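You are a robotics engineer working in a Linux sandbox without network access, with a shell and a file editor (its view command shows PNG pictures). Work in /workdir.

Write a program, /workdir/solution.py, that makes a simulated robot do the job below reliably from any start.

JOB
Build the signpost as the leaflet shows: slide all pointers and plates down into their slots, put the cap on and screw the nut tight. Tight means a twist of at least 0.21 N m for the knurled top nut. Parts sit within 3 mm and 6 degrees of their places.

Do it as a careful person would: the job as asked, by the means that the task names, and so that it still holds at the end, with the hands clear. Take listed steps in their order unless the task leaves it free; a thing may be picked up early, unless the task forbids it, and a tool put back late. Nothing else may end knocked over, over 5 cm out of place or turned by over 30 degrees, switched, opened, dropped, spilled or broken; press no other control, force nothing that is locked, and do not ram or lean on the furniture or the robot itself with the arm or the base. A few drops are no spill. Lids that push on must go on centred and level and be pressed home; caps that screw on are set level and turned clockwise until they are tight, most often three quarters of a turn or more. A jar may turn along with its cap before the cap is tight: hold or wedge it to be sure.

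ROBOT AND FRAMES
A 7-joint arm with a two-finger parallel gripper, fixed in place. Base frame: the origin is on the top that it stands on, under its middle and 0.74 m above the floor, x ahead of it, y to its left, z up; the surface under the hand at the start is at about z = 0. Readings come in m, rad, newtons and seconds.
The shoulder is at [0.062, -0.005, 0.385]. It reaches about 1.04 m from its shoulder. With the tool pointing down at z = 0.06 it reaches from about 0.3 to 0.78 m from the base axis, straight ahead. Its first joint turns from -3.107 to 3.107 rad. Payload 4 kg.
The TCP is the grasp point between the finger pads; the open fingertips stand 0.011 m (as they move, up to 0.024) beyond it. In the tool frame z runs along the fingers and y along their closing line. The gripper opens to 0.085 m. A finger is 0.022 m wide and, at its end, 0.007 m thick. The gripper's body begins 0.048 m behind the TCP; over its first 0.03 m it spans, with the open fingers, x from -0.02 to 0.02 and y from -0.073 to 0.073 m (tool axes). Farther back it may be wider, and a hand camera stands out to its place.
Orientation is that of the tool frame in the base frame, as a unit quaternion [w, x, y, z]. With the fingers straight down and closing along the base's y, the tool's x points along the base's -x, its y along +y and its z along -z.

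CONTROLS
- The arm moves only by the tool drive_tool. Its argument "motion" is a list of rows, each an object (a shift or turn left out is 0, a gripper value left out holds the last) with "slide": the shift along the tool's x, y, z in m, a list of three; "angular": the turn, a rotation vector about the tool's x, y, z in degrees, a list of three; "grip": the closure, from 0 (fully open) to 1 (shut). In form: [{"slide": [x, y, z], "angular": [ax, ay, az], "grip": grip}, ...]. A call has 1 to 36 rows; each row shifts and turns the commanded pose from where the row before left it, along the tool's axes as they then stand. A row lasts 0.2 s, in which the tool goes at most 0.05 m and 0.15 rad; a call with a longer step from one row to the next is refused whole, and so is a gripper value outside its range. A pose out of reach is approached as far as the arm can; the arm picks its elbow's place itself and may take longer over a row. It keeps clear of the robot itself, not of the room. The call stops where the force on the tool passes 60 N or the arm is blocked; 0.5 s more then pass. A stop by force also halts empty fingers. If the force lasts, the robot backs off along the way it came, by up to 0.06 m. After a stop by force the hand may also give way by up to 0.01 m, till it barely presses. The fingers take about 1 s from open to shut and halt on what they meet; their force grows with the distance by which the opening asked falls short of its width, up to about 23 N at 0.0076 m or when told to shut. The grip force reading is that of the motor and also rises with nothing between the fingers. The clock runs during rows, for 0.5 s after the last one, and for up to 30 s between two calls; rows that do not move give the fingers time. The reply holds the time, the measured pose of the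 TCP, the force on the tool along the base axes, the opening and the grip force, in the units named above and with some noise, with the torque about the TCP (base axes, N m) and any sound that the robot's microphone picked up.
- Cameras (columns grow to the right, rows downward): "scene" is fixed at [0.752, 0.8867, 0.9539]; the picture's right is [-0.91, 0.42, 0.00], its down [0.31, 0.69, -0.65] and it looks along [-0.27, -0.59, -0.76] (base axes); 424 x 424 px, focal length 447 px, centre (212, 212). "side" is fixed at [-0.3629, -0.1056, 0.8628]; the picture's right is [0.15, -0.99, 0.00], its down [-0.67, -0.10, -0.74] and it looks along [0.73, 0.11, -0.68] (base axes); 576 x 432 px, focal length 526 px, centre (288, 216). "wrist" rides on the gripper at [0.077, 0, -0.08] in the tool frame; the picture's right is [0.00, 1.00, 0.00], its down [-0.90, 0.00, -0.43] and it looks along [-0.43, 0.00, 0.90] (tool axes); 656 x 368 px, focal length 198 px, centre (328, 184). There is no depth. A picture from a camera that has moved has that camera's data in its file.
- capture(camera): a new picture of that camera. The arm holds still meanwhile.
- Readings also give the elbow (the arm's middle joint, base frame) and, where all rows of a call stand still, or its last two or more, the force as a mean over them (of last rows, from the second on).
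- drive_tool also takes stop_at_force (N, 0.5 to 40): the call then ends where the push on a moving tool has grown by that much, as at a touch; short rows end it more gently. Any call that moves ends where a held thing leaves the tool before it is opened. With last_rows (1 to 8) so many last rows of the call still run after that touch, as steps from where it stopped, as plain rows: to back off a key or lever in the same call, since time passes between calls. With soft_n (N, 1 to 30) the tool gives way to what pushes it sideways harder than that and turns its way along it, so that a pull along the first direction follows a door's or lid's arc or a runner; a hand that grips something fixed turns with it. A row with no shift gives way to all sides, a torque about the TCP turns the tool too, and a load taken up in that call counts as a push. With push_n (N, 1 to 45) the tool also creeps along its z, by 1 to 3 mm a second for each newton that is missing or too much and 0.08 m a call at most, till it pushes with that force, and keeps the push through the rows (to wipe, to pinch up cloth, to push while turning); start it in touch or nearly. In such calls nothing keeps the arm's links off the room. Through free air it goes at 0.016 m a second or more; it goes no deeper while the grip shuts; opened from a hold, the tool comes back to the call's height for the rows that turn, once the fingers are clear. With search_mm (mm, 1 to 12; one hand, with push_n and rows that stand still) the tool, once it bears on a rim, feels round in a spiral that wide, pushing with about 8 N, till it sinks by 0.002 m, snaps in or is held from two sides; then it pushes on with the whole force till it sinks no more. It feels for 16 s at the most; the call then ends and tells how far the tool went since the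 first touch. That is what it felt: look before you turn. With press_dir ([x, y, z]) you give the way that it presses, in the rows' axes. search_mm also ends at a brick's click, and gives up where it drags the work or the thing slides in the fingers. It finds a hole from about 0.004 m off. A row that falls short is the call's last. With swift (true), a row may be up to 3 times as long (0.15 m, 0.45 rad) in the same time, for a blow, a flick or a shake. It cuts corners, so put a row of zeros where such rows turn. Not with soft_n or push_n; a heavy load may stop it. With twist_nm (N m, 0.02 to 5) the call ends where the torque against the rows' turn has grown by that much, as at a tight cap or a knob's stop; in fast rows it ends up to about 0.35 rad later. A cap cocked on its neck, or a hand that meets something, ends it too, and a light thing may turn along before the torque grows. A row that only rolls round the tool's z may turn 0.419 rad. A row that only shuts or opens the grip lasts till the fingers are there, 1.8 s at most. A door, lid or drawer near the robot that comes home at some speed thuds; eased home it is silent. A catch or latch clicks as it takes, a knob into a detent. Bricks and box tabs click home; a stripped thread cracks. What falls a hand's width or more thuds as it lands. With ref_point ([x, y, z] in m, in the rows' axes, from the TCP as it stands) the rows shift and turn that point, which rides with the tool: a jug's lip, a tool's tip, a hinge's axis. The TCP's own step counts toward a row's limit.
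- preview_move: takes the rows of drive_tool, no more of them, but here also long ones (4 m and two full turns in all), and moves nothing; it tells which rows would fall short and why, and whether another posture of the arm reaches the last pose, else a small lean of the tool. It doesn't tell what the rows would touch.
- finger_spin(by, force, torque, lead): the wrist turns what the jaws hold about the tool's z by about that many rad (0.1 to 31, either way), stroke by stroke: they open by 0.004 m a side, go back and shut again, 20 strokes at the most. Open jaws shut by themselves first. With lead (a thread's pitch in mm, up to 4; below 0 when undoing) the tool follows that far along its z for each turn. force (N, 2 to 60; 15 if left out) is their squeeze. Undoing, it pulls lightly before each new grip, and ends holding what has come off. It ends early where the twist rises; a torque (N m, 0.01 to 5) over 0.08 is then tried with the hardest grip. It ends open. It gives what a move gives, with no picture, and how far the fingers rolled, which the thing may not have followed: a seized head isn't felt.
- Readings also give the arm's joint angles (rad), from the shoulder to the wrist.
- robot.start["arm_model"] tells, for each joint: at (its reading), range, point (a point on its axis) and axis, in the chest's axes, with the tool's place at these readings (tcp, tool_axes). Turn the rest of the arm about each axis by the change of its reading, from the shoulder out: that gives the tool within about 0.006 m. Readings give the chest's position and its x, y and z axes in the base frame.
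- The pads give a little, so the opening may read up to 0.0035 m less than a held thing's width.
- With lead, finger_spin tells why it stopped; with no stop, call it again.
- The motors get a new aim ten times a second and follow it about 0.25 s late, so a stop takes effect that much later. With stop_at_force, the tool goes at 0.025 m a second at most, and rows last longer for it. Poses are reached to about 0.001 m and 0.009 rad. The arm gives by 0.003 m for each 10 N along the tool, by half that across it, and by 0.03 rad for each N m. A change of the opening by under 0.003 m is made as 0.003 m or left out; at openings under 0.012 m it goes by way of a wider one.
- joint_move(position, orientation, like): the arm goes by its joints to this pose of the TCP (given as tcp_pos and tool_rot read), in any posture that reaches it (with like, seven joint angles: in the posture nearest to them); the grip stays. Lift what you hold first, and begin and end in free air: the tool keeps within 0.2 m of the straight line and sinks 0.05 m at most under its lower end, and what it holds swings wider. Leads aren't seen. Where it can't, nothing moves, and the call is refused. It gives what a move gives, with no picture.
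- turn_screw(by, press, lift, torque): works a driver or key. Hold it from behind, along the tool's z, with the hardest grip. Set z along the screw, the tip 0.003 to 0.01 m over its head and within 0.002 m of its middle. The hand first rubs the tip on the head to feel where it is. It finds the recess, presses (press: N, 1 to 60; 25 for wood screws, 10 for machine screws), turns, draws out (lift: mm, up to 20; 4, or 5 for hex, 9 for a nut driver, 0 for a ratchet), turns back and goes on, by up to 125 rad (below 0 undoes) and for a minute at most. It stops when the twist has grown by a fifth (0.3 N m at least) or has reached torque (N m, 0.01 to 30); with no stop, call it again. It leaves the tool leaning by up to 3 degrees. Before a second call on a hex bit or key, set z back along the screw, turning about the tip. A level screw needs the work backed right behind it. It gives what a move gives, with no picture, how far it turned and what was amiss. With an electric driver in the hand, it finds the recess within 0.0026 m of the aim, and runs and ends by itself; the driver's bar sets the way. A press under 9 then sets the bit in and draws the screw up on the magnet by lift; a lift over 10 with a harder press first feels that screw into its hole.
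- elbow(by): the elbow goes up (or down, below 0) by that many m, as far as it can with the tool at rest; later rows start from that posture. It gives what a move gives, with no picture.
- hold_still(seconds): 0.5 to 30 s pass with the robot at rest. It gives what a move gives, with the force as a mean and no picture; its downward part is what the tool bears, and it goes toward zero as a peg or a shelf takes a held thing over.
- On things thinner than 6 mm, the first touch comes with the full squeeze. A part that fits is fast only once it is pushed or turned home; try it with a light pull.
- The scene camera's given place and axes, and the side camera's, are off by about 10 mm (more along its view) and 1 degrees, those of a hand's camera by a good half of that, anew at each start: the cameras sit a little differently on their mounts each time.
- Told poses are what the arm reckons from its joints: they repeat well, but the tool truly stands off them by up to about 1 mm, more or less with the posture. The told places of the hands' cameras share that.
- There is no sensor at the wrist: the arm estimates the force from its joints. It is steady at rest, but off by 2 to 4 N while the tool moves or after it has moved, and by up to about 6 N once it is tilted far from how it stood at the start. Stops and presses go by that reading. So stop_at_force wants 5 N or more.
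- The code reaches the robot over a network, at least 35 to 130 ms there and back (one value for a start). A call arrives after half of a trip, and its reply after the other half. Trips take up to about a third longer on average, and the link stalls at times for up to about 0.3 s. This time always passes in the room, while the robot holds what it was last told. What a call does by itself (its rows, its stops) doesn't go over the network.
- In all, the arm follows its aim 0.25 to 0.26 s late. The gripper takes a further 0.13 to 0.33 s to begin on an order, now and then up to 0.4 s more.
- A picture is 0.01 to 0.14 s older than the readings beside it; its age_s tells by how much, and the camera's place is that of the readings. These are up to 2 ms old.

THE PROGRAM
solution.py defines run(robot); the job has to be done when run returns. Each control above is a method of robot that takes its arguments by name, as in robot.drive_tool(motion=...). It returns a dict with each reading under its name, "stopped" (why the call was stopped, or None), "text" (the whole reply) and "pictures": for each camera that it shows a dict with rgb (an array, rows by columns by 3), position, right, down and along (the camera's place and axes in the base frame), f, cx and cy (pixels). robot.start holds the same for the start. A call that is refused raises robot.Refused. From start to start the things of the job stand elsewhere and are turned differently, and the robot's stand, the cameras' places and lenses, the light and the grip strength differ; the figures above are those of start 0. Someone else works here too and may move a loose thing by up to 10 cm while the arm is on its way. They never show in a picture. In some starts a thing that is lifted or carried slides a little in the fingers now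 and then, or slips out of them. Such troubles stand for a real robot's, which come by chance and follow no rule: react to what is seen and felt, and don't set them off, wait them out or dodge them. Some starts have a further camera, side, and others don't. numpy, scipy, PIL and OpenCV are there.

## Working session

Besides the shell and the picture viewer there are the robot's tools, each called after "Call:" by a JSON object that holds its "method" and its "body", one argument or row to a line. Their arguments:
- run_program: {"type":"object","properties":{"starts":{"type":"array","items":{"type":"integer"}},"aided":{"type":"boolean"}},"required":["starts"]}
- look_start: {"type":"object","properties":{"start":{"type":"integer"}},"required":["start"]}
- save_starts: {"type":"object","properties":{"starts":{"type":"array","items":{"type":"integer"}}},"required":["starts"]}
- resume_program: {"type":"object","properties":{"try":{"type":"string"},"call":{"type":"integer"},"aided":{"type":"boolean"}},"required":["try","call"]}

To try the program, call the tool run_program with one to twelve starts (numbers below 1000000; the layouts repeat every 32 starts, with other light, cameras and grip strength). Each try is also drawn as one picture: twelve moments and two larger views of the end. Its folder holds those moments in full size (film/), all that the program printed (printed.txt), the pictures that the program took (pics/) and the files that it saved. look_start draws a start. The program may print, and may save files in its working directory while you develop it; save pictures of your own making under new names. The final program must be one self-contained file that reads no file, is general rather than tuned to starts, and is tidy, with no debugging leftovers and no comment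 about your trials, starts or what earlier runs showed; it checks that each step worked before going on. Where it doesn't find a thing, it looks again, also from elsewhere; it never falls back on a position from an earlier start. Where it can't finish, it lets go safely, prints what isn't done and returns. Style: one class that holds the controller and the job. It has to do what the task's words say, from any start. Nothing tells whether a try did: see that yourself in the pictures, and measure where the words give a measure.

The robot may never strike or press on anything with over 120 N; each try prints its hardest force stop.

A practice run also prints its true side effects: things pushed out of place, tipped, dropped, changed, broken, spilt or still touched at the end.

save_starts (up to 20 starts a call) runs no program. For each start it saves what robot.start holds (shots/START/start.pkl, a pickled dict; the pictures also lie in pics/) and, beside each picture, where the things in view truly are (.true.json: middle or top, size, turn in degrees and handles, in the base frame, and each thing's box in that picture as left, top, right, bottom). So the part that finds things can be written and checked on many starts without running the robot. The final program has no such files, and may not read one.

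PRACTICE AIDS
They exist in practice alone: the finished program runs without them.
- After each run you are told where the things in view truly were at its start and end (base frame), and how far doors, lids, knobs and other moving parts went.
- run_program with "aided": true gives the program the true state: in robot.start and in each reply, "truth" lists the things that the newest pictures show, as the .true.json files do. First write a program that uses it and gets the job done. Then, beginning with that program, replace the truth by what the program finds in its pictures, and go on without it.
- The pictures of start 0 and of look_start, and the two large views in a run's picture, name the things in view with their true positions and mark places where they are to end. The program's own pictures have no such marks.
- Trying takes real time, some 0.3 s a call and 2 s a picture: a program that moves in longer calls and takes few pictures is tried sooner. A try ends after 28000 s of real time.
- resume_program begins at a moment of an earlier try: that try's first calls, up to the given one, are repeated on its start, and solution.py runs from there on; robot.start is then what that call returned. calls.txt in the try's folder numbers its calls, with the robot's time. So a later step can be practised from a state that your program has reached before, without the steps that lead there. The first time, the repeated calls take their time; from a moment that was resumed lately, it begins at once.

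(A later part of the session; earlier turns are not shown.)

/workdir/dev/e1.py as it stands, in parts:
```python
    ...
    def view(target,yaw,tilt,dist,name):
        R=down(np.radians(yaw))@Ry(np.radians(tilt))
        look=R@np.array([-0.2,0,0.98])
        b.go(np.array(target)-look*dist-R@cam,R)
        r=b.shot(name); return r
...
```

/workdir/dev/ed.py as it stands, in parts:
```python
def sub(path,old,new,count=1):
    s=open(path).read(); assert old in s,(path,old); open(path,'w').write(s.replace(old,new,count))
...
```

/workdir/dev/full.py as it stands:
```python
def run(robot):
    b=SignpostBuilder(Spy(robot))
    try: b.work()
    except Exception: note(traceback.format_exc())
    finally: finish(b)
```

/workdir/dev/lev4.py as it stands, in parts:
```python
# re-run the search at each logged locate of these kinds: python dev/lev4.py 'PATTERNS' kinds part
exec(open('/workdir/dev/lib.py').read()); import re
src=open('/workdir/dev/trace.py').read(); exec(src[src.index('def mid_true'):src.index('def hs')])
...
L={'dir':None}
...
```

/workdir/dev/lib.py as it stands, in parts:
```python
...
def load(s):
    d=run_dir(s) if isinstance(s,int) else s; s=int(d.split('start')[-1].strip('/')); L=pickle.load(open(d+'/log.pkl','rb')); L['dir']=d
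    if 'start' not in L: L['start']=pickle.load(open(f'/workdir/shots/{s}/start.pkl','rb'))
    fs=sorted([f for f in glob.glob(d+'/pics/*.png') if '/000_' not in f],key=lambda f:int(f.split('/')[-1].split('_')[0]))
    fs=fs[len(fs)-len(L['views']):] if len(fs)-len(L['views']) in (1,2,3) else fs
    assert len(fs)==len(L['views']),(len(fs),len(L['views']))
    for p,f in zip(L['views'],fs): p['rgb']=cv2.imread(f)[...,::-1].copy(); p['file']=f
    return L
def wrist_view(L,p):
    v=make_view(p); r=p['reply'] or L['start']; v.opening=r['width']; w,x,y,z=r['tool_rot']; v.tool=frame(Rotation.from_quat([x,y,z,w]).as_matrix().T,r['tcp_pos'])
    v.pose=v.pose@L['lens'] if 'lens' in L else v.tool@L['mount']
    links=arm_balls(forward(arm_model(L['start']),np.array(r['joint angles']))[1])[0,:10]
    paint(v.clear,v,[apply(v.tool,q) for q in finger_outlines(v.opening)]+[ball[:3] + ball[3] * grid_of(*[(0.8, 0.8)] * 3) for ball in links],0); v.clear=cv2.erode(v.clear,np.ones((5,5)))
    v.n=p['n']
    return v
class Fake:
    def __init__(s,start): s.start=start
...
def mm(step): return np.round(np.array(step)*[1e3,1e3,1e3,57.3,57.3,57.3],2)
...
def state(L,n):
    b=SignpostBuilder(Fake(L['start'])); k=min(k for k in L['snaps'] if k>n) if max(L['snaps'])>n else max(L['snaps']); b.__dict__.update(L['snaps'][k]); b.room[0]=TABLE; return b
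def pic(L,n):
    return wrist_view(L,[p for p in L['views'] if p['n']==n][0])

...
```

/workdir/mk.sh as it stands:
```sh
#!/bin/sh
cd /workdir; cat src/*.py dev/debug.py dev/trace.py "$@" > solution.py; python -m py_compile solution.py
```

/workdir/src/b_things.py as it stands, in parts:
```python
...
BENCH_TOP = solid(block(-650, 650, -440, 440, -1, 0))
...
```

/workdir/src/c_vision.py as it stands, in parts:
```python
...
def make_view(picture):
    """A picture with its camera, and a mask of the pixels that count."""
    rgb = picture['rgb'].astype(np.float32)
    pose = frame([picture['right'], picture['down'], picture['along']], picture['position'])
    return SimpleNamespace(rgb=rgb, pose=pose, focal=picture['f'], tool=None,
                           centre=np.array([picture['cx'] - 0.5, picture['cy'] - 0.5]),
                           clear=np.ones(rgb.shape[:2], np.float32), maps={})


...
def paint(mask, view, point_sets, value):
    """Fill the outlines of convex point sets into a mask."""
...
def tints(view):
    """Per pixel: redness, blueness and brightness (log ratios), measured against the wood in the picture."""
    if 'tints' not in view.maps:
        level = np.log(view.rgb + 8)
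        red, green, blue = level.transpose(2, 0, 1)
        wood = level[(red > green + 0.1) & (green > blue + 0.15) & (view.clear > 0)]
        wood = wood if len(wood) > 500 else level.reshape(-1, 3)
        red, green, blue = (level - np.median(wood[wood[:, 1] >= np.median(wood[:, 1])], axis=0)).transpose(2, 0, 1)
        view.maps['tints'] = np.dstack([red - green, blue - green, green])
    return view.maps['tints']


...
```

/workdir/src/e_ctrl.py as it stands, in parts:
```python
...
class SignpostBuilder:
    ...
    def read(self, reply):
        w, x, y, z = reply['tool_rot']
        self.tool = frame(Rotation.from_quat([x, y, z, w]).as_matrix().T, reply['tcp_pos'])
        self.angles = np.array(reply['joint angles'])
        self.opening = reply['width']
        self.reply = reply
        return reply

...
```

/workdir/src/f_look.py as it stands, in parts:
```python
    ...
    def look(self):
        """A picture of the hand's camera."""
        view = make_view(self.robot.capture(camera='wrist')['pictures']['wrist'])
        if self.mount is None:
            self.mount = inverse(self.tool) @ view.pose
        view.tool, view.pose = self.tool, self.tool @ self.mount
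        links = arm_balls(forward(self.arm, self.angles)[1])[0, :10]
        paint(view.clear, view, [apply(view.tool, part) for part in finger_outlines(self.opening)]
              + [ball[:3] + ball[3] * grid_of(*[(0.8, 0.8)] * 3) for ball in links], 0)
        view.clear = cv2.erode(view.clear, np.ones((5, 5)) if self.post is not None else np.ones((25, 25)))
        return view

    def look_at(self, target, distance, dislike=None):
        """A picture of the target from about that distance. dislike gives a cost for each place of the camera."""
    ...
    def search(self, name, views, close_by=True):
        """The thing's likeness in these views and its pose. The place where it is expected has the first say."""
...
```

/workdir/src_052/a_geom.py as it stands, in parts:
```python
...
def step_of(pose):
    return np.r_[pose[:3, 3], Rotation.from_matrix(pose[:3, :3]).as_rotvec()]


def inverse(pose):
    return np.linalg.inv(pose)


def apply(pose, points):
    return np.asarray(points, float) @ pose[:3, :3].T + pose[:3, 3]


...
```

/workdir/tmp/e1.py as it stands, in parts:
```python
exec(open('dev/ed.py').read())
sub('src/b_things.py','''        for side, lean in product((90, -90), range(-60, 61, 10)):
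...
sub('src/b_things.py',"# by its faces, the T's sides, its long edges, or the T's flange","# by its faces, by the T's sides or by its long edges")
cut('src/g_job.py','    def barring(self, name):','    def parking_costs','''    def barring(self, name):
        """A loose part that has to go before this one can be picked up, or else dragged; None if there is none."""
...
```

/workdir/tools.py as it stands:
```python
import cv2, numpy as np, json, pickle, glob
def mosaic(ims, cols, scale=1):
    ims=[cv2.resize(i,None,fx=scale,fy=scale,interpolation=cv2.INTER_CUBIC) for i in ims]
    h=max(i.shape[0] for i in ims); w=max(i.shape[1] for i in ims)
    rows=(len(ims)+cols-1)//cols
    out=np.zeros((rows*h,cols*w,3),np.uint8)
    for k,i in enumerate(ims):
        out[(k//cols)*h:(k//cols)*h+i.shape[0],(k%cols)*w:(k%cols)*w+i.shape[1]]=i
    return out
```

```bash
cd /workdir && export OMP_NUM_THREADS=1 OPENBLAS_NUM_THREADS=1 && (python dev/lev4.py '052_start11[2-5]' 'pointer plate cap nut' 0 > tmp/A0.txt & python dev/lev4.py '052_start11[2-5]' 'pointer plate cap nut' 1 > tmp/A1.txt; wait) ; cat > tmp/e.py <<'EOF'
exec(open('dev/ed.py').read())
E,F,G,C='src/e_ctrl.py','src/f_look.py','src/g_job.py','src/c_vision.py'
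sub(C,'''    """A picture with its camera, and a mask of the pixels that count."""
''','''    """A picture with its camera, and masks of the pixels that count and of those that may show the table."""
''')
sub(C,"""clear=np.ones(rgb.shape[:2], np.float32), maps={})""","""clear=np.ones(rgb.shape[:2], np.float32), table=1, maps={})""")
sub(C,"measured against the wood in the picture.","measured against the table's wood.")
sub(C,"& (view.clear > 0)]","& (view.clear * view.table > 0)]")
sub(F,"""        view.clear = cv2.erode(view.clear, np.ones((5, 5)) if self.post is not None else np.ones((25, 25)))
""","""        view.clear = cv2.erode(view.clear, np.ones((5, 5)) if self.post is not None else np.ones((25, 25)))
        if self.post is not None:
            view.table = paint(np.zeros_like(view.clear), view, [apply(self.post, BENCH_TOP.corners[0])], 1)
""")
sub('dev/lib.py',"    v.n=p['n']\n","    v.n=p['n']\n    if L.get('post') is not None and p['n']>8: v.table=paint(np.zeros_like(v.clear),v,[apply(L['post'],BENCH_TOP.corners[0])],1)\n")
EOF
python tmp/e.py && (python dev/lev4.py '052_start11[2-5]' 'pointer plate cap nut' 0 > tmp/B0.txt & python dev/lev4.py '052_start11[2-5]' 'pointer plate cap nut' 1 > tmp/B1.txt; wait); paste -d'|' <(cat tmp/A0.txt tmp/A1.txt | cut -c1-62) <(cat tmp/B0.txt tmp/B1.txt | cut -d' ' -f4- | cut -c1-45) | sort | awk '{print}' | column -t -s'|' | head -90
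```

```text
bash: column: command not found
```

```bash
cd /workdir && paste -d'|' <(cat tmp/A0.txt tmp/A1.txt | cut -c1-62) <(cat tmp/B0.txt tmp/B1.txt | cut -d' ' -f4- | cut -c1-45) | sort | head -90
```

```text
052_start112 104 green  0.84 d[ 0  0 -1] yaw-151 tilt90/90 up | 0.84 d[ 0  0 -1] yaw-151 tilt90/90 up 0.17 1
052_start112 177 green  0.67 d[ 0 -1  3] yaw-0 tilt2/0 up 0.15| 0.64 d[0 1 3] yaw0 tilt3/0 up 0.14 2s
052_start112 217 yellow 0.78 d[ 0  0 -1] yaw-0 tilt0/0 up 0.16|0.78 d[ 0  0 -1] yaw-0 tilt0/0 up 0.16 2s
052_start112 240 brown  0.74 d[-1 -1  1] yaw-0 tilt2/0 up 0.16| 0.75 d[-1 -1  1] yaw-0 tilt1/0 up 0.16 2s
052_start112 284 red po 0.58 d[ 1  0 -1] yaw-0 tilt89/90 up 0.|po 0.61 d[ 1  0 -1] yaw-0 tilt89/90 up 0.29 2
052_start112 303 red po 0.64 d[ 14 -15  -1] yaw180 tilt91/90 u|po 0.67 d[ 14 -15  -1] yaw-180 tilt91/90 up 0
052_start112 332 red po 0.80 d[ 1 -1  1] yaw1 tilt3/0 up 0.31 |po 0.79 d[ 1 -2  1] yaw1 tilt2/0 up 0.30 1s
052_start112 34 red po 0.61 d[ 0  0 -1] yaw-0 tilt89/90 up 0.2|po 0.63 d[ 0  0 -1] yaw-0 tilt89/90 up 0.29 2
052_start112 372 pink p 0.66 d[-1 -1  0] yaw1 tilt8/8 up 0.36 |p 0.65 d[-1 -1  0] yaw1 tilt8/8 up 0.36 2s
052_start112 42 house  0.57 d[-1  0  0] yaw0 tilt0/0 up 0.10 1| 0.57 d[-1  0  0] yaw0 tilt0/0 up 0.10 2s
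052_start112 421 blue p 0.75 d[-1  0 -1] yaw-0 tilt0/0 up 0.23|p 0.74 d[-1  0 -1] yaw-0 tilt0/0 up 0.23 2s
052_start112 46 brown  0.70 d[-2  0 -3] yaw1 tilt21/0 up 0.07 | 0.66 d[ 0 -1 -5] yaw0 tilt18/0 up 0.05 5s
052_start112 464 yellow 0.85 d[ 0  0 -1] yaw-0 tilt1/0 up 0.28|0.85 d[ 0  0 -1] yaw-0 tilt1/0 up 0.28 2s
052_start112 504 snowfl 0.74 d[-1  0  0] yaw1 tilt0/0 up 0.01 |0.75 d[0 0 0] yaw0 tilt2/0 up 0.01 1s
052_start112 51 blue p 0.79 d[-1 -1 -1] yaw0 tilt1/0 up 0.21 1|p 0.79 d[-1 -1 -1] yaw0 tilt1/0 up 0.21 2s
052_start112 544 house  0.56 d[-1  0  0] yaw0 tilt1/0 up 0.10 | 0.56 d[-1  0  0] yaw0 tilt1/0 up 0.10 1s
052_start112 605 post c 0.87 d[0 1 0] yaw0 tilt1/0 0.68 0.38 a|c 0.87 d[0 1 0] yaw0 tilt1/0 0.83 0.38 axis [
052_start112 656 knurle 0.81 d[ 0  0 -1] yaw0 tilt0/0 0.81 0.6|0.81 d[ 0  0 -1] yaw0 tilt0/0 0.81 0.68 0.51 
052_start112 682 knurle 0.81 d[-1  0  0] yaw0 tilt0/0 0.81 0.6|0.81 d[-1  0  0] yaw0 tilt0/0 0.81 0.69 0.57 
052_start112 78 green  0.73 d[-1  0  0] yaw0 tilt81/82 up 0.22| 0.73 d[-1  0  0] yaw0 tilt81/82 up 0.22 2s
052_start113 119 post c 0.88 d[-1  0  0] yaw-0 tilt0/0 0.88 0.|c 0.88 d[-1  0  0] yaw-0 tilt0/0 0.88 0.36 ax
052_start113 148 brown  0.80 d[-1  0  0] yaw-0 tilt1/0 up 0.25| 0.80 d[-1  0  0] yaw-0 tilt1/0 up 0.25 2s
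052_start113 196 red po 0.77 d[-1 -1 -2] yaw0 tilt0/0 up 0.26 |po 0.77 d[-1 -1 -2] yaw0 tilt0/0 up 0.26 2s
052_start113 240 pink p 0.73 d[ 0 -1  0] yaw0 tilt0/0 up 0.41 |p 0.74 d[ 0 -1  0] yaw0 tilt0/0 up 0.41 2s
052_start113 281 blue p 0.80 d[-1 -1 -1] yaw-0 tilt82/81 up 0.|p 0.80 d[-1 -1 -1] yaw-0 tilt82/81 up 0.22 2s
052_start113 306 blue p 0.83 d[-1  0 -2] yaw-1 tilt91/90 up 0.|p 0.82 d[-1  0 -2] yaw-1 tilt91/90 up 0.21 1s
052_start113 334 blue p 0.82 d[ 0  0 -1] yaw8 tilt90/90 up 0.2|p 0.81 d[ 0  0 -1] yaw8 tilt90/90 up 0.28 2s
052_start113 361 blue p 0.77 d[0 0 0] yaw-0 tilt0/0 up 0.25 2s|p 0.76 d[0 0 0] yaw-0 tilt0/0 up 0.25 2s
052_start113 39 knurle 0.78 d[-1  0  0] yaw0 tilt0/0 0.78 0.66|0.78 d[-1  0  0] yaw-0 tilt0/0 0.78 0.66 0.53
052_start113 402 yellow 0.86 d[0 0 0] yaw-0 tilt1/0 up 0.30 2s|0.86 d[0 0 0] yaw-0 tilt1/0 up 0.30 2s
052_start113 442 snowfl 0.81 d[-1 -1  0] yaw-0 tilt1/0 up 0.01|0.81 d[-1 -1  0] yaw-0 tilt1/0 up 0.01 1s
052_start113 476 house  0.62 d[-1 -2  0] yaw-1 tilt1/0 up 0.18| 0.61 d[-1 -2  0] yaw-1 tilt1/0 up 0.18 1s
052_start113 51 knurle 0.78 d[-1  1  0] yaw0 tilt0/0 0.77 0.65|0.78 d[-1  1  0] yaw-0 tilt0/0 0.77 0.65 0.46
052_start113 512 post c 0.86 d[-1  0 -1] yaw-1 tilt0/0 0.86 0.|c 0.86 d[-1  0 -1] yaw-1 tilt0/0 0.86 0.33 ax
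052_start113 558 knurle 0.80 d[-1 -1  0] yaw0 tilt0/0 0.81 0.7|0.80 d[-1  0  0] yaw-0 tilt0/0 0.81 0.70 0.60
052_start113 77 green  0.80 d[-2  0 -1] yaw-0 tilt0/0 up 0.15 | 0.80 d[-2  0 -1] yaw-0 tilt0/0 up 0.15 2s
052_start114 119 red po 0.76 d[1 0 2] yaw0 tilt2/0 up 0.27 2s|po 0.76 d[1 0 2] yaw0 tilt2/0 up 0.27 1s
052_start114 159 pink p 0.55 d[1 0 0] yaw-0 tilt1/0 up 0.43 2s|p 0.55 d[1 0 0] yaw-0 tilt1/0 up 0.43 1s
052_start114 198 blue p 0.48 d[3 0 1] yaw0 tilt1/0 up 0.06 2s|p 0.48 d[3 0 1] yaw0 tilt1/0 up 0.06 1s
052_start114 237 yellow 0.87 d[-1  1  0] yaw-0 tilt1/0 up 0.18|0.87 d[-1  1  0] yaw-0 tilt1/0 up 0.18 1s
052_start114 279 snowfl 0.64 d[ 0 -1  0] yaw-2 tilt0/0 up 0.01|0.64 d[ 0 -1  0] yaw-2 tilt0/0 up 0.01 1s
052_start114 324 house  0.63 d[ 0 -1  0] yaw-0 tilt0/0 up 0.09| 0.63 d[ 0 -1  0] yaw-0 tilt0/0 up 0.09 1s
052_start114 33 green  0.73 d[ 0  1 -1] yaw0 tilt2/0 up 0.16 2| 0.73 d[ 0  1 -1] yaw0 tilt2/0 up 0.16 2s
052_start114 333 house  0.57 d[ 0 -2  0] yaw-1 tilt1/0 up 0.10| 0.57 d[ 0 -1  0] yaw-1 tilt1/0 up 0.10 1s
052_start114 343 house  0.56 d[ 0 -2  0] yaw-1 tilt1/0 up 0.10| 0.56 d[ 0 -2  0] yaw-1 tilt1/0 up 0.10 1s
052_start114 354 house  0.57 d[ 0 -2  1] yaw-1 tilt1/0 up 0.11| 0.57 d[ 0 -2  1] yaw-1 tilt1/0 up 0.11 1s
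052_start114 364 house  0.57 d[ 0 -1  0] yaw-1 tilt1/0 up 0.10| 0.57 d[ 0 -1  0] yaw-1 tilt1/0 up 0.10 1s
052_start114 374 house  0.56 d[ 0 -2  0] yaw-1 tilt1/0 up 0.11| 0.56 d[ 0 -2  0] yaw-1 tilt1/0 up 0.11 1s
052_start114 385 house  0.57 d[ 0 -2  0] yaw-1 tilt1/0 up 0.10| 0.57 d[ 0 -2  0] yaw-1 tilt1/0 up 0.10 1s
052_start114 394 house  0.56 d[ 0 -2  0] yaw-1 tilt1/0 up 0.10| 0.56 d[ 0 -2  0] yaw-1 tilt1/0 up 0.10 1s
052_start114 406 house  0.57 d[ 0 -2  0] yaw-1 tilt1/0 up 0.10| 0.57 d[ 0 -2  0] yaw-1 tilt1/0 up 0.10 1s
052_start114 439 house  0.67 d[0 0 0] yaw0 tilt0/0 up 0.12 2s| 0.63 d[0 0 0] yaw0 tilt0/0 up 0.12 1s
052_start114 478 post c 0.84 d[ 0  0 -1] yaw-0 tilt1/0 0.84 0.|c 0.84 d[ 0  0 -1] yaw-0 tilt1/0 0.84 0.33 ax
052_start114 528 knurle 0.79 d[0 1 0] yaw-0 tilt0/0 0.79 0.65 |0.79 d[0 1 0] yaw-0 tilt0/0 0.78 0.65 0.51 ax
052_start114 74 brown  0.50 d[ 0  1 -3] yaw-0 tilt4/0 up 0.14 | 0.50 d[ 0  1 -3] yaw-0 tilt4/0 up 0.14 1s
052_start115 1017 snowfl 0.39 d[0 0 3] yaw-175 tilt86/90 up 0.|0.37 d[0 0 8] yaw-176 tilt80/90 up 0.00 3s
052_start115 1025 snowfl 0.52 d[ 0  0 -1] yaw-45 tilt90/90 up |0.53 d[ 0  0 -1] yaw-45 tilt90/90 up 0.00 2s
052_start115 1035 snowfl 0.54 d[0 0 0] yaw-45 tilt90/90 up 0.0|0.54 d[0 0 0] yaw-45 tilt90/90 up 0.00 2s
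052_start115 1045 snowfl 0.53 d[0 0 0] yaw-55 tilt90/90 up 0.0|0.54 d[0 0 0] yaw-55 tilt90/90 up 0.00 2s
052_start115 1055 snowfl 0.52 d[0 0 0] yaw-35 tilt90/90 up 0.0|0.53 d[0 0 0] yaw-35 tilt90/90 up 0.01 1s
052_start115 1065 snowfl 0.54 d[0 0 0] yaw-66 tilt90/90 up 0.0|0.55 d[0 0 0] yaw-66 tilt90/90 up 0.00 2s
052_start115 1075 snowfl 0.50 d[0 0 0] yaw-6 tilt90/90 up 0.00|0.51 d[0 0 0] yaw-6 tilt90/90 up 0.00 1s
052_start115 1085 snowfl 0.55 d[0 0 0] yaw-64 tilt90/90 up 0.0|0.55 d[0 0 0] yaw-64 tilt90/90 up 0.00 1s
052_start115 1095 snowfl 0.53 d[0 0 0] yaw-35 tilt90/90 up 0.0|0.53 d[0 0 0] yaw-35 tilt90/90 up 0.00 1s
052_start115 1105 snowfl 0.53 d[0 0 0] yaw-94 tilt90/90 up 0.0|0.53 d[0 0 0] yaw-94 tilt90/90 up 0.01 1s
052_start115 1115 snowfl 0.55 d[0 0 0] yaw-30 tilt90/90 up 0.0|0.55 d[0 0 0] yaw-30 tilt90/90 up 0.00 1s
052_start115 1125 snowfl 0.54 d[ 0  0 -1] yaw-25 tilt90/90 up |0.55 d[ 0  0 -1] yaw-25 tilt90/90 up 0.00 1s
052_start115 1135 snowfl 0.55 d[ 0  0 -1] yaw-36 tilt90/90 up |0.59 d[0 0 0] yaw-48 tilt90/90 up 0.00 1s
052_start115 1145 snowfl 0.53 d[0 0 0] yaw-128 tilt90/90 up 0.|0.54 d[ 0  0 -1] yaw-75 tilt90/90 up 0.00 1s
052_start115 1155 snowfl 0.55 d[0 0 0] yaw-14 tilt90/90 up 0.0|0.55 d[0 0 0] yaw-14 tilt90/90 up 0.00 1s
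052_start115 1165 snowfl 0.52 d[ 0  0 -1] yaw-20 tilt90/90 up |0.53 d[ 0  0 -1] yaw-20 tilt90/90 up 0.00 1s
052_start115 1175 snowfl 0.54 d[0 0 0] yaw-22 tilt90/90 up 0.0|0.55 d[0 0 0] yaw-22 tilt90/90 up 0.00 1s
052_start115 1185 snowfl 0.55 d[0 0 0] yaw-130 tilt90/90 up 0.|0.55 d[0 0 0] yaw-130 tilt90/90 up 0.01 1s
052_start115 1195 snowfl 0.54 d[ 0  0 -1] yaw0 tilt90/90 up 0.|0.55 d[ 0  0 -1] yaw0 tilt90/90 up 0.01 1s
052_start115 1205 snowfl 0.60 d[0 0 0] yaw-32 tilt90/90 up 0.0|0.61 d[0 0 0] yaw-27 tilt90/90 up 0.00 1s
052_start115 124 green  0.83 d[ 0  0 -1] yaw0 tilt0/0 up 0.21 | 0.83 d[ 0  0 -1] yaw0 tilt0/0 up 0.21 2s
052_start115 167 brown  0.55 d[0 1 3] yaw-1 tilt83/83 up 0.21 | 0.55 d[0 1 3] yaw-1 tilt83/83 up 0.21 2s
052_start115 184 brown  0.56 d[-1  0 -1] yaw0 tilt81/81 up 0.3| 0.56 d[-1  0 -1] yaw0 tilt81/81 up 0.31 1s
052_start115 38 knurle 0.85 d[0 0 0] yaw-0 tilt0/0 0.83 0.66 0|0.84 d[0 0 0] yaw-0 tilt0/0 0.83 0.66 0.54 ax
052_start115 404 brown  0.57 d[ 0  0 -1] yaw0 tilt91/90 up 0.3| 0.62 d[ 0  0 -1] yaw-0 tilt90/90 up 0.31 2s
052_start115 435 brown  0.80 d[0 0 0] yaw82 tilt90/90 up 0.28 | 0.78 d[0 0 0] yaw82 tilt90/90 up 0.28 2s
052_start115 479 red po 0.83 d[ 0  0 -1] yaw0 tilt0/0 up 0.27 |po 0.83 d[ 0  0 -1] yaw0 tilt0/0 up 0.27 2s
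052_start115 503 red po 0.85 d[0 0 0] yaw0 tilt0/0 up 0.27 2s|po 0.85 d[0 0 0] yaw0 tilt0/0 up 0.27 2s
052_start115 563 pink p 0.75 d[0 0 1] yaw-0 tilt73/73 up 0.34 |p 0.75 d[0 0 1] yaw-0 tilt73/73 up 0.34 2s
052_start115 592 pink p 0.79 d[ 0  0 -1] yaw74 tilt90/90 up 0.|p 0.79 d[ 0  0 -1] yaw74 tilt90/90 up 0.33 2s
052_start115 64 blue p 0.74 d[0 1 0] yaw-0 tilt4/4 up 0.23 1s|p 0.74 d[0 1 0] yaw-0 tilt4/4 up 0.23 2s
052_start115 655 blue p 0.81 d[ 0  0 -1] yaw-0 tilt0/0 up 0.30|p 0.79 d[ 0  0 -1] yaw-0 tilt0/0 up 0.30 2s
052_start115 694 yellow 0.86 d[ 0  0 -1] yaw-0 tilt0/0 up 0.25|0.85 d[ 0  0 -1] yaw-0 tilt0/0 up 0.25 2s
052_start115 773 yellow 0.59 d[ 0  3 -1] yaw-1 tilt101/100 up |0.59 d[ 0  3 -1] yaw-1 tilt101/100 up 0.23 3s
052_start115 789 yellow 0.73 d[0 0 0] yaw0 tilt90/90 up 0.23 2|0.74 d[0 0 0] yaw0 tilt90/90 up 0.23 2s
```

```bash
cd /workdir && export OMP_NUM_THREADS=1 OPENBLAS_NUM_THREADS=1 && cat > tmp/a2.py <<'EOF'
exec(open('dev/lib.py').read())
L=load('runs/052_start115'); name='brown pointer'
true=state(L,405).things[name]
for ns in ((209,211),(248,250),(332,334)):
    b=state(L,ns[0]-1); L['mount']=b.mount
    for use in (0,1):
        vs=[pic(L,n) for n in ns]
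        if not use:
            for v in vs: v.table=1
        sc,P=b.search(name,vs); print(ns,use,round(sc,2),None if P is None else mm(step_of(inverse(true)@P)))
EOF
python tmp/a2.py; ./mk.sh dev/full.py; rm -rf src_056; cp -r src src_056
```

```text
(209, 211) 0 0.66 [  189.8    -21.19 -1050.44   131.87    25.04  -118.45]
(209, 211) 1 0.15 [  121.33     0.48 -1177.95  -166.04    -2.3     18.67]
(248, 250) 0 0.26 [-0.18  7.12 -4.01  0.02 -1.12 -2.14]
(248, 250) 1 0.58 [-0.41  0.51 -0.91  1.4  -0.1  -0.22]
(332, 334) 0 0.25 [ 2.82 -7.05 -2.45  6.24  1.57 -4.61]
(332, 334) 1 0.57 [ 0.11 -1.87 -0.8   5.13  0.    0.51]
```

Call:
{"method": "run_program", "body": {
  "starts": [123,124,125,126,127,128,129,130,131,143,147,151],
  "aided": true
}}

```text
start 123: the program ran to its end; ended at 1156 s after 575 calls; force stops 0; side effects: none; picture: runs/056_start123/film.png
truly, at the start (base frame, m): yellow pointer middle [0.47, -0.325, 0.034], turned -97.0 degrees; pink pointer middle [0.789, -0.161, 0.033], turned 87.0 degrees; brown pointer middle [0.725, -0.349, 0.035], turned 14.0 degrees; blue pointer middle [0.267, -0.134, 0.028], turned 90.0 degrees; red pointer middle [0.068, -0.238, 0.028], turned -179.0 degrees; green pointer middle [0.187, -0.452, 0.028], turned -171.0 degrees; snowflake plate middle [0.61, -0.194, 0.051], turned 91.0 degrees; house name plate middle [0.7, -0.193, 0.051], turned 91.0 degrees; post cap middle [0.389, -0.344, 0.008], turned -125.0 degrees; knurled top nut middle [0.335, -0.271, 0.013], turned 100.0 degrees
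truly, at the end (base frame, m): yellow pointer middle [0.614, -0.34, 0.186], turned 0.0 degrees; pink pointer middle [0.614, -0.34, 0.131], turned 0.0 degrees; brown pointer middle [0.614, -0.34, 0.076], turned 0.0 degrees; blue pointer middle [0.386, -0.34, 0.186], turned 180.0 degrees; red pointer middle [0.386, -0.34, 0.131], turned 180.0 degrees; green pointer middle [0.386, -0.34, 0.076], turned -180.0 degrees; snowflake plate middle [0.5, -0.323, 0.091], turned 90.0 degrees; house name plate middle [0.5, -0.323, 0.174], turned 90.0 degrees; post cap middle [0.5, -0.34, 0.225], turned -90.0 degrees; knurled top nut middle [0.5, -0.34, 0.246], turned 51.0 degrees; plate stand middle [0.655, -0.194, 0.013], turned -179.0 degrees

start 124: the program ran to its end; ended at 1083 s after 527 calls; force stops 0; side effects: none; picture: runs/056_start124/film.png
truly, at the start (base frame, m): yellow pointer middle [0.317, 0.107, 0.04], turned -121.0 degrees; pink pointer middle [0.291, 0.286, 0.028], turned 53.0 degrees; brown pointer middle [0.403, -0.157, 0.028], turned -100.0 degrees; blue pointer middle [0.734, 0.529, 0.028], turned 49.0 degrees; red pointer middle [0.924, 0.29, 0.028], turned -15.0 degrees; green pointer middle [0.672, 0.142, 0.028], turned -78.0 degrees; snowflake plate middle [0.545, 0.053, 0.051], turned -43.0 degrees; house name plate middle [0.484, -0.013, 0.051], turned -43.0 degrees; post cap middle [0.7, 0.273, 0.008], turned -28.0 degrees; knurled top nut middle [0.733, 0.341, 0.013], turned -30.0 degrees
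truly, at the end (base frame, m): yellow pointer middle [0.457, 0.16, 0.186], turned -135.0 degrees; pink pointer middle [0.457, 0.16, 0.131], turned -135.0 degrees; brown pointer middle [0.457, 0.16, 0.076], turned -135.0 degrees; blue pointer middle [0.618, 0.321, 0.186], turned 45.0 degrees; red pointer middle [0.618, 0.321, 0.131], turned 45.0 degrees; green pointer middle [0.618, 0.321, 0.076], turned 45.0 degrees; snowflake plate middle [0.549, 0.228, 0.091], turned -45.0 degrees; house name plate middle [0.549, 0.228, 0.174], turned -45.0 degrees; post cap middle [0.538, 0.241, 0.225], turned -45.0 degrees; knurled top nut middle [0.537, 0.241, 0.246], turned -28.0 degrees; plate stand middle [0.514, 0.02, 0.013], turned 47.0 degrees; pointer stand middle [0.317, 0.151, 0.014], turned 63.0 degrees

start 125: the program ran to its end; ended at 1402 s after 690 calls; force stops 0; side effects: none; picture: runs/056_start125/film.png
truly, at the start (base frame, m): yellow pointer middle [0.326, -0.27, 0.028], turned 75.0 degrees; pink pointer middle [0.142, -0.275, 0.04], turned -71.0 degrees; brown pointer middle [0.221, -0.229, 0.04], turned -70.0 degrees; blue pointer middle [0.33, 0.303, 0.028], turned 0.0 degrees; red pointer middle [0.377, 0.475, 0.028], turned 52.0 degrees; green pointer middle [0.265, 0.18, 0.034], turned -5.0 degrees; snowflake plate middle [0.348, 0.04, 0.051], turned 31.0 degrees; house name plate middle [0.394, -0.037, 0.051], turned 31.0 degrees; post cap middle [0.155, 0.376, 0.008], turned -124.0 degrees; knurled top nut middle [0.133, 0.465, 0.013], turned 18.0 degrees
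truly, at the end (base frame, m): yellow pointer middle [0.21, 0.036, 0.186], turned -90.0 degrees; pink pointer middle [0.21, 0.036, 0.131], turned -90.0 degrees; brown pointer middle [0.21, 0.036, 0.076], turned -90.0 degrees; blue pointer middle [0.211, 0.264, 0.186], turned 90.0 degrees; red pointer middle [0.21, 0.264, 0.131], turned 90.0 degrees; green pointer middle [0.21, 0.264, 0.076], turned 90.0 degrees; snowflake plate middle [0.227, 0.15, 0.091], turned 0.0 degrees; house name plate middle [0.227, 0.15, 0.174], turned 0.0 degrees; post cap middle [0.21, 0.15, 0.225], turned -180.0 degrees; knurled top nut middle [0.21, 0.15, 0.246], turned 11.0 degrees; plate stand middle [0.371, 0.001, 0.013], turned 121.0 degrees
Setback: the pink pointer would not go in.

start 126: the program ran to its end; ended at 1026 s after 487 calls; force stops 0; side effects: none; picture: runs/056_start126/film.png
truly, at the start (base frame, m): yellow pointer middle [0.431, -0.141, 0.033], turned -2.0 degrees; pink pointer middle [0.378, 0.252, 0.028], turned 126.0 degrees; brown pointer middle [0.264, -0.188, 0.04], turned -87.0 degrees; blue pointer middle [0.309, 0.578, 0.04], turned 84.0 degrees; red pointer middle [0.155, 0.45, 0.028], turned -66.0 degrees; green pointer middle [0.217, 0.219, 0.034], turned -100.0 degrees; snowflake plate middle [0.418, 0.109, 0.051], turned 8.0 degrees; house name plate middle [0.431, 0.02, 0.051], turned 8.0 degrees; post cap middle [0.549, 0.475, 0.008], turned -139.0 degrees; knurled top nut middle [0.343, 0.074, 0.013], turned -160.0 degrees; plate stand middle [0.425, 0.065, 0.013], turned 98.0 degrees
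truly, at the end (base frame, m): yellow pointer middle [0.26, 0.086, 0.186], turned -90.0 degrees; pink pointer middle [0.26, 0.086, 0.131], turned -90.0 degrees; brown pointer middle [0.26, 0.086, 0.076], turned -90.0 degrees; blue pointer middle [0.26, 0.314, 0.186], turned 90.0 degrees; red pointer middle [0.261, 0.314, 0.131], turned 90.0 degrees; green pointer middle [0.26, 0.314, 0.076], turned 90.0 degrees; snowflake plate middle [0.277, 0.199, 0.091], turned 0.0 degrees; house name plate middle [0.277, 0.199, 0.174], turned -1.0 degrees; post cap middle [0.26, 0.2, 0.225], turned 180.0 degrees; knurled top nut middle [0.26, 0.2, 0.246], turned -32.0 degrees; plate stand middle [0.425, 0.065, 0.013], turned 98.0 degrees

start 127: the program ran to its end; ended at 2530 s after 790 calls; force stops 0; side effects: none; picture: runs/056_start127/film.png
truly, at the start (base frame, m): yellow pointer middle [0.339, -0.146, 0.028], turned 56.0 degrees; pink pointer middle [0.378, -0.002, 0.04], turned 45.0 degrees; brown pointer middle [0.435, 0.155, 0.028], turned 47.0 degrees; blue pointer middle [0.83, 0.482, 0.04], turned 42.0 degrees; red pointer middle [0.777, 0.189, 0.028], turned 42.0 degrees; green pointer middle [0.659, 0.32, 0.028], turned -101.0 degrees; snowflake plate middle [0.607, 0.154, 0.051], turned -39.0 degrees; house name plate middle [0.551, 0.084, 0.051], turned -39.0 degrees; post cap middle [0.662, 0.548, 0.008], turned 2.0 degrees; knurled top nut middle [0.736, 0.597, 0.013], turned 138.0 degrees
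truly, at the end (base frame, m): yellow pointer middle [0.457, 0.16, 0.186], turned -135.0 degrees; pink pointer middle [0.457, 0.16, 0.131], turned -135.0 degrees; brown pointer middle [0.457, 0.16, 0.076], turned -135.0 degrees; blue pointer middle [0.618, 0.321, 0.186], turned 45.0 degrees; red pointer middle [0.618, 0.321, 0.131], turned 45.0 degrees; green pointer middle [0.618, 0.321, 0.076], turned 45.0 degrees; snowflake plate middle [0.55, 0.228, 0.091], turned -46.0 degrees; house name plate middle [0.549, 0.229, 0.174], turned -45.0 degrees; post cap middle [0.538, 0.241, 0.225], turned 45.0 degrees; knurled top nut middle [0.68, 0.381, 0.013], turned -102.0 degrees; pointer stand middle [0.821, 0.474, 0.014], turned 43.0 degrees; leaflet middle [0.589, 0.688, 0.133], turned 45.0 degrees; plate stand middle [0.579, 0.119, 0.013], turned 51.0 degrees
Setback: the green pointer would not go in.
Setback: the arm stopped: stopped in row 6: the held thing left the tool; the commanded pose is now the measured one.
Setback: the arm stopped: the held thing left the tool; the commanded pose is now the measured one.
Setback: no hold on the knurled top nut was in reach.
Setback: the arm stopped: stopped in row 5: the held thing left the tool; the commanded pose is now the measured one.
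Setback: no hold on the knurled top nut was in reach.
Setback: no hold on the knurled top nut was in reach.
Setback: no hold on the knurled top nut was in reach.
Setback: no hold on the knurled top nut was in reach.
Setback: no hold on the knurled top nut was in reach.
Setback: no hold on the knurled top nut was in reach.
Setback: no hold on the knurled top nut was in reach.
Setback: no hold on the knurled top nut was in reach.
Setback: no hold on the knurled top nut was in reach.
Setback: no hold on the knurled top nut was in reach.
Setback: no hold on the knurled top nut was in reach.
Setback: no hold on the knurled top nut was in reach.
Setback: no hold on the knurled top nut was in reach.
Setback: no hold on the knurled top nut was in reach.
Setback: no hold on the knurled top nut was in reach.
Setback: no hold on the knurled top nut was in reach.
Setback: no hold on the knurled top nut was in reach.
Not done: knurled top nut

start 128: the program ran to its end; ended at 1450 s after 599 calls; force stops 0; side effects: none; picture: runs/056_start128/film.png
truly, at the start (base frame, m): yellow pointer middle [0.629, 0.472, 0.028], turned 58.0 degrees; pink pointer middle [0.64, 0.182, 0.028], turned -153.0 degrees; brown pointer middle [0.802, 0.343, 0.04], turned 46.0 degrees; blue pointer middle [0.414, -0.085, 0.028], turned 130.0 degrees; red pointer middle [0.348, 0.219, 0.028], turned 56.0 degrees; green pointer middle [0.19, -0.236, 0.028], turned 133.0 degrees; snowflake plate middle [0.497, 0.251, 0.051], turned 135.0 degrees; house name plate middle [0.56, 0.315, 0.051], turned 135.0 degrees; post cap middle [0.222, 0.199, 0.008], turned -7.0 degrees; knurled top nut middle [0.306, -0.249, 0.013], turned -120.0 degrees
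truly, at the end (base frame, m): yellow pointer middle [0.604, 0.194, 0.186], turned 45.0 degrees; pink pointer middle [0.604, 0.193, 0.131], turned 45.0 degrees; brown pointer middle [0.604, 0.194, 0.076], turned 45.0 degrees; blue pointer middle [0.443, 0.032, 0.186], turned -135.0 degrees; red pointer middle [0.442, 0.033, 0.131], turned -135.0 degrees; green pointer middle [0.443, 0.033, 0.076], turned -135.0 degrees; snowflake plate middle [0.512, 0.125, 0.091], turned 135.0 degrees; house name plate middle [0.511, 0.125, 0.174], turned 135.0 degrees; post cap middle [0.524, 0.113, 0.225], turned -135.0 degrees; knurled top nut middle [0.828, -0.186, 0.013], turned -83.0 degrees; leaflet middle [0.52, -0.325, 0.133], turned -135.0 degrees
Setback: the blue pointer is not in the hand.
Setback: the arm stopped: the held thing left the tool; the commanded pose is now the measured one.
Setback: no hold on the knurled top nut was in reach.
Setback: no hold on the knurled top nut was in reach.
Setback: no hold on the knurled top nut was in reach.
Setback: no hold on the knurled top nut was in reach.
Setback: no hold on the knurled top nut was in reach.
Setback: no hold on the knurled top nut was in reach.
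Setback: no hold on the knurled top nut was in reach.
Setback: no hold on the knurled top nut was in reach.
Setback: no hold on the knurled top nut was in reach.
Setback: no hold on the knurled top nut was in reach.
Setback: no hold on the knurled top nut was in reach.
Setback: no hold on the knurled top nut was in reach.
Setback: no hold on the knurled top nut was in reach.
Setback: no hold on the knurled top nut was in reach.
Setback: no hold on the knurled top nut was in reach.
Setback: no hold on the knurled top nut was in reach.
Setback: no hold on the knurled top nut was in reach.
Setback: no hold on the knurled top nut was in reach.
Setback: no hold on the knurled top nut was in reach.
Not done: knurled top nut

start 129: the program ran to its end; ended at 1132 s after 547 calls; force stops 0; side effects: none; picture: runs/056_start129/film.png
truly, at the start (base frame, m): yellow pointer middle [0.153, 0.233, 0.033], turned -93.0 degrees; pink pointer middle [0.06, 0.44, 0.04], turned -166.0 degrees; brown pointer middle [0.073, 0.387, 0.04], turned -166.0 degrees; blue pointer middle [0.767, 0.285, 0.04], turned -150.0 degrees; red pointer middle [0.746, 0.156, 0.028], turned -164.0 degrees; green pointer middle [0.765, 0.442, 0.028], turned 13.0 degrees; snowflake plate middle [0.376, 0.349, 0.051], turned -69.0 degrees; house name plate middle [0.292, 0.317, 0.051], turned -69.0 degrees; post cap middle [0.523, 0.224, 0.008], turned 108.0 degrees; knurled top nut middle [0.429, 0.233, 0.013], turned 101.0 degrees
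truly, at the end (base frame, m): yellow pointer middle [0.386, 0.34, 0.186], turned -180.0 degrees; pink pointer middle [0.386, 0.34, 0.131], turned -180.0 degrees; brown pointer middle [0.386, 0.34, 0.076], turned -180.0 degrees; blue pointer middle [0.614, 0.34, 0.186], turned 0.0 degrees; red pointer middle [0.614, 0.34, 0.131], turned 0.0 degrees; green pointer middle [0.614, 0.34, 0.076], turned 0.0 degrees; snowflake plate middle [0.5, 0.323, 0.091], turned -90.0 degrees; house name plate middle [0.5, 0.323, 0.174], turned -90.0 degrees; post cap middle [0.5, 0.34, 0.225], turned 90.0 degrees; knurled top nut middle [0.5, 0.34, 0.246], turned 121.0 degrees; plate stand middle [0.334, 0.333, 0.013], turned 21.0 degrees; leaflet middle [0.74, 0.605, 0.133], turned -3.0 degrees

start 130: the program ran to its end; ended at 1132 s after 562 calls; force stops 0; side effects: none; picture: runs/056_start130/film.png
truly, at the start (base frame, m): yellow pointer middle [0.407, 0.132, 0.028], turned 173.0 degrees; pink pointer middle [0.226, -0.003, 0.04], turned -73.0 degrees; brown pointer middle [0.219, 0.216, 0.028], turned 119.0 degrees; blue pointer middle [0.239, 0.606, 0.028], turned -165.0 degrees; red pointer middle [0.4, 0.774, 0.04], turned 89.0 degrees; green pointer middle [0.156, 0.763, 0.028], turned 59.0 degrees; snowflake plate middle [0.391, 0.317, 0.051], turned 12.0 degrees; house name plate middle [0.41, 0.229, 0.051], turned 12.0 degrees; post cap middle [0.226, 0.512, 0.008], turned -67.0 degrees; knurled top nut middle [0.408, 0.483, 0.013], turned -33.0 degrees; plate stand middle [0.401, 0.273, 0.013], turned 102.0 degrees
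truly, at the end (base frame, m): yellow pointer middle [0.261, 0.286, 0.186], turned -90.0 degrees; pink pointer middle [0.26, 0.286, 0.131], turned -90.0 degrees; brown pointer middle [0.26, 0.286, 0.076], turned -90.0 degrees; blue pointer middle [0.26, 0.514, 0.186], turned 90.0 degrees; red pointer middle [0.26, 0.514, 0.131], turned 90.0 degrees; green pointer middle [0.26, 0.514, 0.076], turned 90.0 degrees; snowflake plate middle [0.277, 0.4, 0.091], turned 0.0 degrees; house name plate middle [0.277, 0.4, 0.174], turned 0.0 degrees; post cap middle [0.261, 0.4, 0.225], turned -90.0 degrees; knurled top nut middle [0.26, 0.4, 0.246], turned 4.0 degrees; plate stand middle [0.401, 0.273, 0.013], turned 102.0 degrees

start 131: the program ran to its end; ended at 1394 s after 656 calls; force stops 0; side effects: none; picture: runs/056_start131/film.png
truly, at the start (base frame, m): yellow pointer middle [-0.015, 0.376, 0.01], turned -107.0 degrees; pink pointer middle [0.284, 0.183, 0.028], turned -19.0 degrees; brown pointer middle [0.18, 0.485, 0.005], turned 136.0 degrees; blue pointer middle [0.582, -0.277, 0.028], turned -50.0 degrees; red pointer middle [0.754, -0.176, 0.04], turned 73.0 degrees; green pointer middle [0.517, 0.007, 0.028], turned 44.0 degrees; snowflake plate middle [0.305, -0.022, 0.051], turned -130.0 degrees; house name plate middle [0.237, 0.036, 0.051], turned -130.0 degrees; post cap middle [0.401, -0.152, 0.008], turned -9.0 degrees; knurled top nut middle [0.449, 0.027, 0.013], turned -117.0 degrees
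truly, at the end (base frame, m): yellow pointer middle [0.301, 0.179, 0.186], turned 135.0 degrees; pink pointer middle [0.301, 0.18, 0.131], turned 135.0 degrees; brown pointer middle [0.302, 0.18, 0.076], turned 135.0 degrees; blue pointer middle [0.462, 0.018, 0.186], turned -45.0 degrees; red pointer middle [0.462, 0.019, 0.131], turned -45.0 degrees; green pointer middle [0.463, 0.019, 0.076], turned -45.0 degrees; snowflake plate middle [0.369, 0.087, 0.091], turned -135.0 degrees; house name plate middle [0.37, 0.087, 0.174], turned -134.0 degrees; post cap middle [0.382, 0.099, 0.225], turned -45.0 degrees; knurled top nut middle [0.382, 0.099, 0.246], turned -65.0 degrees; plate stand middle [0.271, 0.007, 0.013], turned -40.0 degrees; pointer stand middle [0.125, 0.375, 0.014], turned -49.0 degrees
Setback: the knurled top nut has been moved.

start 143: the program ran to its end; ended at 1165 s after 565 calls; force stops 0; side effects: none; picture: runs/056_start143/film.png
truly, at the start (base frame, m): yellow pointer middle [0.192, -0.267, 0.028], turned 61.0 degrees; pink pointer middle [0.496, -0.004, 0.03], turned -59.0 degrees; brown pointer middle [0.441, 0.175, 0.032], turned 34.0 degrees; blue pointer middle [0.69, 0.122, 0.028], turned -41.0 degrees; red pointer middle [0.811, 0.132, 0.034], turned -29.0 degrees; green pointer middle [0.698, 0.343, 0.038], turned -38.0 degrees; snowflake plate middle [0.358, -0.016, 0.051], turned -26.0 degrees; house name plate middle [0.32, -0.098, 0.051], turned -26.0 degrees; post cap middle [0.584, 0.084, 0.008], turned -132.0 degrees; knurled top nut middle [0.683, -0.019, 0.013], turned -60.0 degrees
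truly, at the end (base frame, m): yellow pointer middle [0.316, 0.018, 0.186], turned -135.0 degrees; pink pointer middle [0.315, 0.019, 0.131], turned -135.0 degrees; brown pointer middle [0.316, 0.018, 0.076], turned -135.0 degrees; blue pointer middle [0.477, 0.18, 0.186], turned 45.0 degrees; red pointer middle [0.476, 0.18, 0.131], turned 45.0 degrees; green pointer middle [0.477, 0.179, 0.076], turned 45.0 degrees; snowflake plate middle [0.408, 0.087, 0.091], turned -46.0 degrees; house name plate middle [0.408, 0.087, 0.174], turned -45.0 degrees; post cap middle [0.397, 0.099, 0.225], turned -135.0 degrees; knurled top nut middle [0.396, 0.099, 0.246], turned -17.0 degrees; plate stand middle [0.34, -0.057, 0.013], turned 65.0 degrees
Setback: the arm stopped: the held thing left the tool; the commanded pose is now the measured one.

start 147: the program ran to its end; ended at 1383 s after 597 calls; force stops 0; side effects: none; picture: runs/056_start147/film.png
truly, at the start (base frame, m): yellow pointer middle [0.615, 0.17, 0.028], turned 62.0 degrees; pink pointer middle [0.379, -0.039, 0.028], turned -87.0 degrees; brown pointer middle [0.483, 0.218, 0.01], turned -143.0 degrees; blue pointer middle [0.879, 0.348, 0.033], turned -54.0 degrees; red pointer middle [0.578, 0.562, 0.028], turned -126.0 degrees; green pointer middle [0.917, 0.5, 0.028], turned 61.0 degrees; snowflake plate middle [0.483, 0.162, 0.051], turned -52.0 degrees; house name plate middle [0.412, 0.106, 0.051], turned -52.0 degrees; post cap middle [0.636, 0.397, 0.008], turned -48.0 degrees; knurled top nut middle [0.585, 0.45, 0.013], turned 74.0 degrees
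truly, at the end (base frame, m): yellow pointer middle [0.386, 0.231, 0.186], turned -135.0 degrees; pink pointer middle [0.386, 0.231, 0.131], turned -135.0 degrees; brown pointer middle [0.386, 0.231, 0.076], turned -135.0 degrees; blue pointer middle [0.547, 0.392, 0.186], turned 45.0 degrees; red pointer middle [0.547, 0.392, 0.131], turned 45.0 degrees; green pointer middle [0.547, 0.392, 0.076], turned 45.0 degrees; snowflake plate middle [0.479, 0.299, 0.091], turned -45.0 degrees; house name plate middle [0.479, 0.299, 0.174], turned -45.0 degrees; post cap middle [0.467, 0.311, 0.225], turned -45.0 degrees; knurled top nut middle [0.206, 0.682, 0.013], turned -113.0 degrees
Setback: no hold on the brown pointer was in reach.
Setback: the arm stopped: the held thing left the tool; the commanded pose is now the measured one.
Setback: the arm stopped: the held thing left the tool; the commanded pose is now the measured one.
Setback: no clear way for the arm.
Setback: no clear way for the arm.
Setback: no clear way for the arm.
Setback: no clear way for the arm.
Setback: no clear way for the arm.
Setback: no clear way for the arm.
Setback: no clear way for the arm.
Setback: no clear way for the arm.
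Setback: no clear way for the arm.
Setback: no clear way for the arm.
Setback: no clear way for the arm.
Setback: no clear way for the arm.
Setback: no clear way for the arm.
Setback: no clear way for the arm.
Setback: no clear way for the arm.
Setback: no clear way for the arm.
Setback: no clear way for the arm.
Setback: no clear way for the arm.
Not done: knurled top nut

start 151: the program ran to its end; ended at 1207 s after 563 calls; force stops 0; side effects: none; picture: runs/056_start151/film.png
truly, at the start (base frame, m): yellow pointer middle [0.372, 0.147, 0.028], turned 127.0 degrees; pink pointer middle [0.211, -0.058, 0.028], turned -137.0 degrees; brown pointer middle [0.23, -0.3, 0.04], turned -74.0 degrees; blue pointer middle [0.278, 0.518, 0.04], turned -85.0 degrees; red pointer middle [0.097, 0.439, 0.028], turned 79.0 degrees; green pointer middle [0.235, 0.136, 0.034], turned 116.0 degrees; snowflake plate middle [0.33, 0.01, 0.051], turned 0.0 degrees; house name plate middle [0.33, -0.08, 0.051], turned 0.0 degrees; post cap middle [0.42, -0.039, 0.008], turned 3.0 degrees; knurled top nut middle [0.132, 0.238, 0.013], turned 35.0 degrees
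truly, at the end (base frame, m): yellow pointer middle [0.21, -0.014, 0.186], turned -90.0 degrees; pink pointer middle [0.21, -0.014, 0.131], turned -90.0 degrees; brown pointer middle [0.21, -0.014, 0.076], turned -90.0 degrees; blue pointer middle [0.21, 0.214, 0.186], turned 90.0 degrees; red pointer middle [0.21, 0.214, 0.131], turned 90.0 degrees; green pointer middle [0.21, 0.214, 0.076], turned 90.0 degrees; snowflake plate middle [0.227, 0.1, 0.091], turned 0.0 degrees; house name plate middle [0.227, 0.1, 0.174], turned 0.0 degrees; post cap middle [0.21, 0.1, 0.225], turned 90.0 degrees; knurled top nut middle [0.21, 0.1, 0.246], turned 47.0 degrees; plate stand middle [0.33, -0.035, 0.013], turned 90.0 degrees
```

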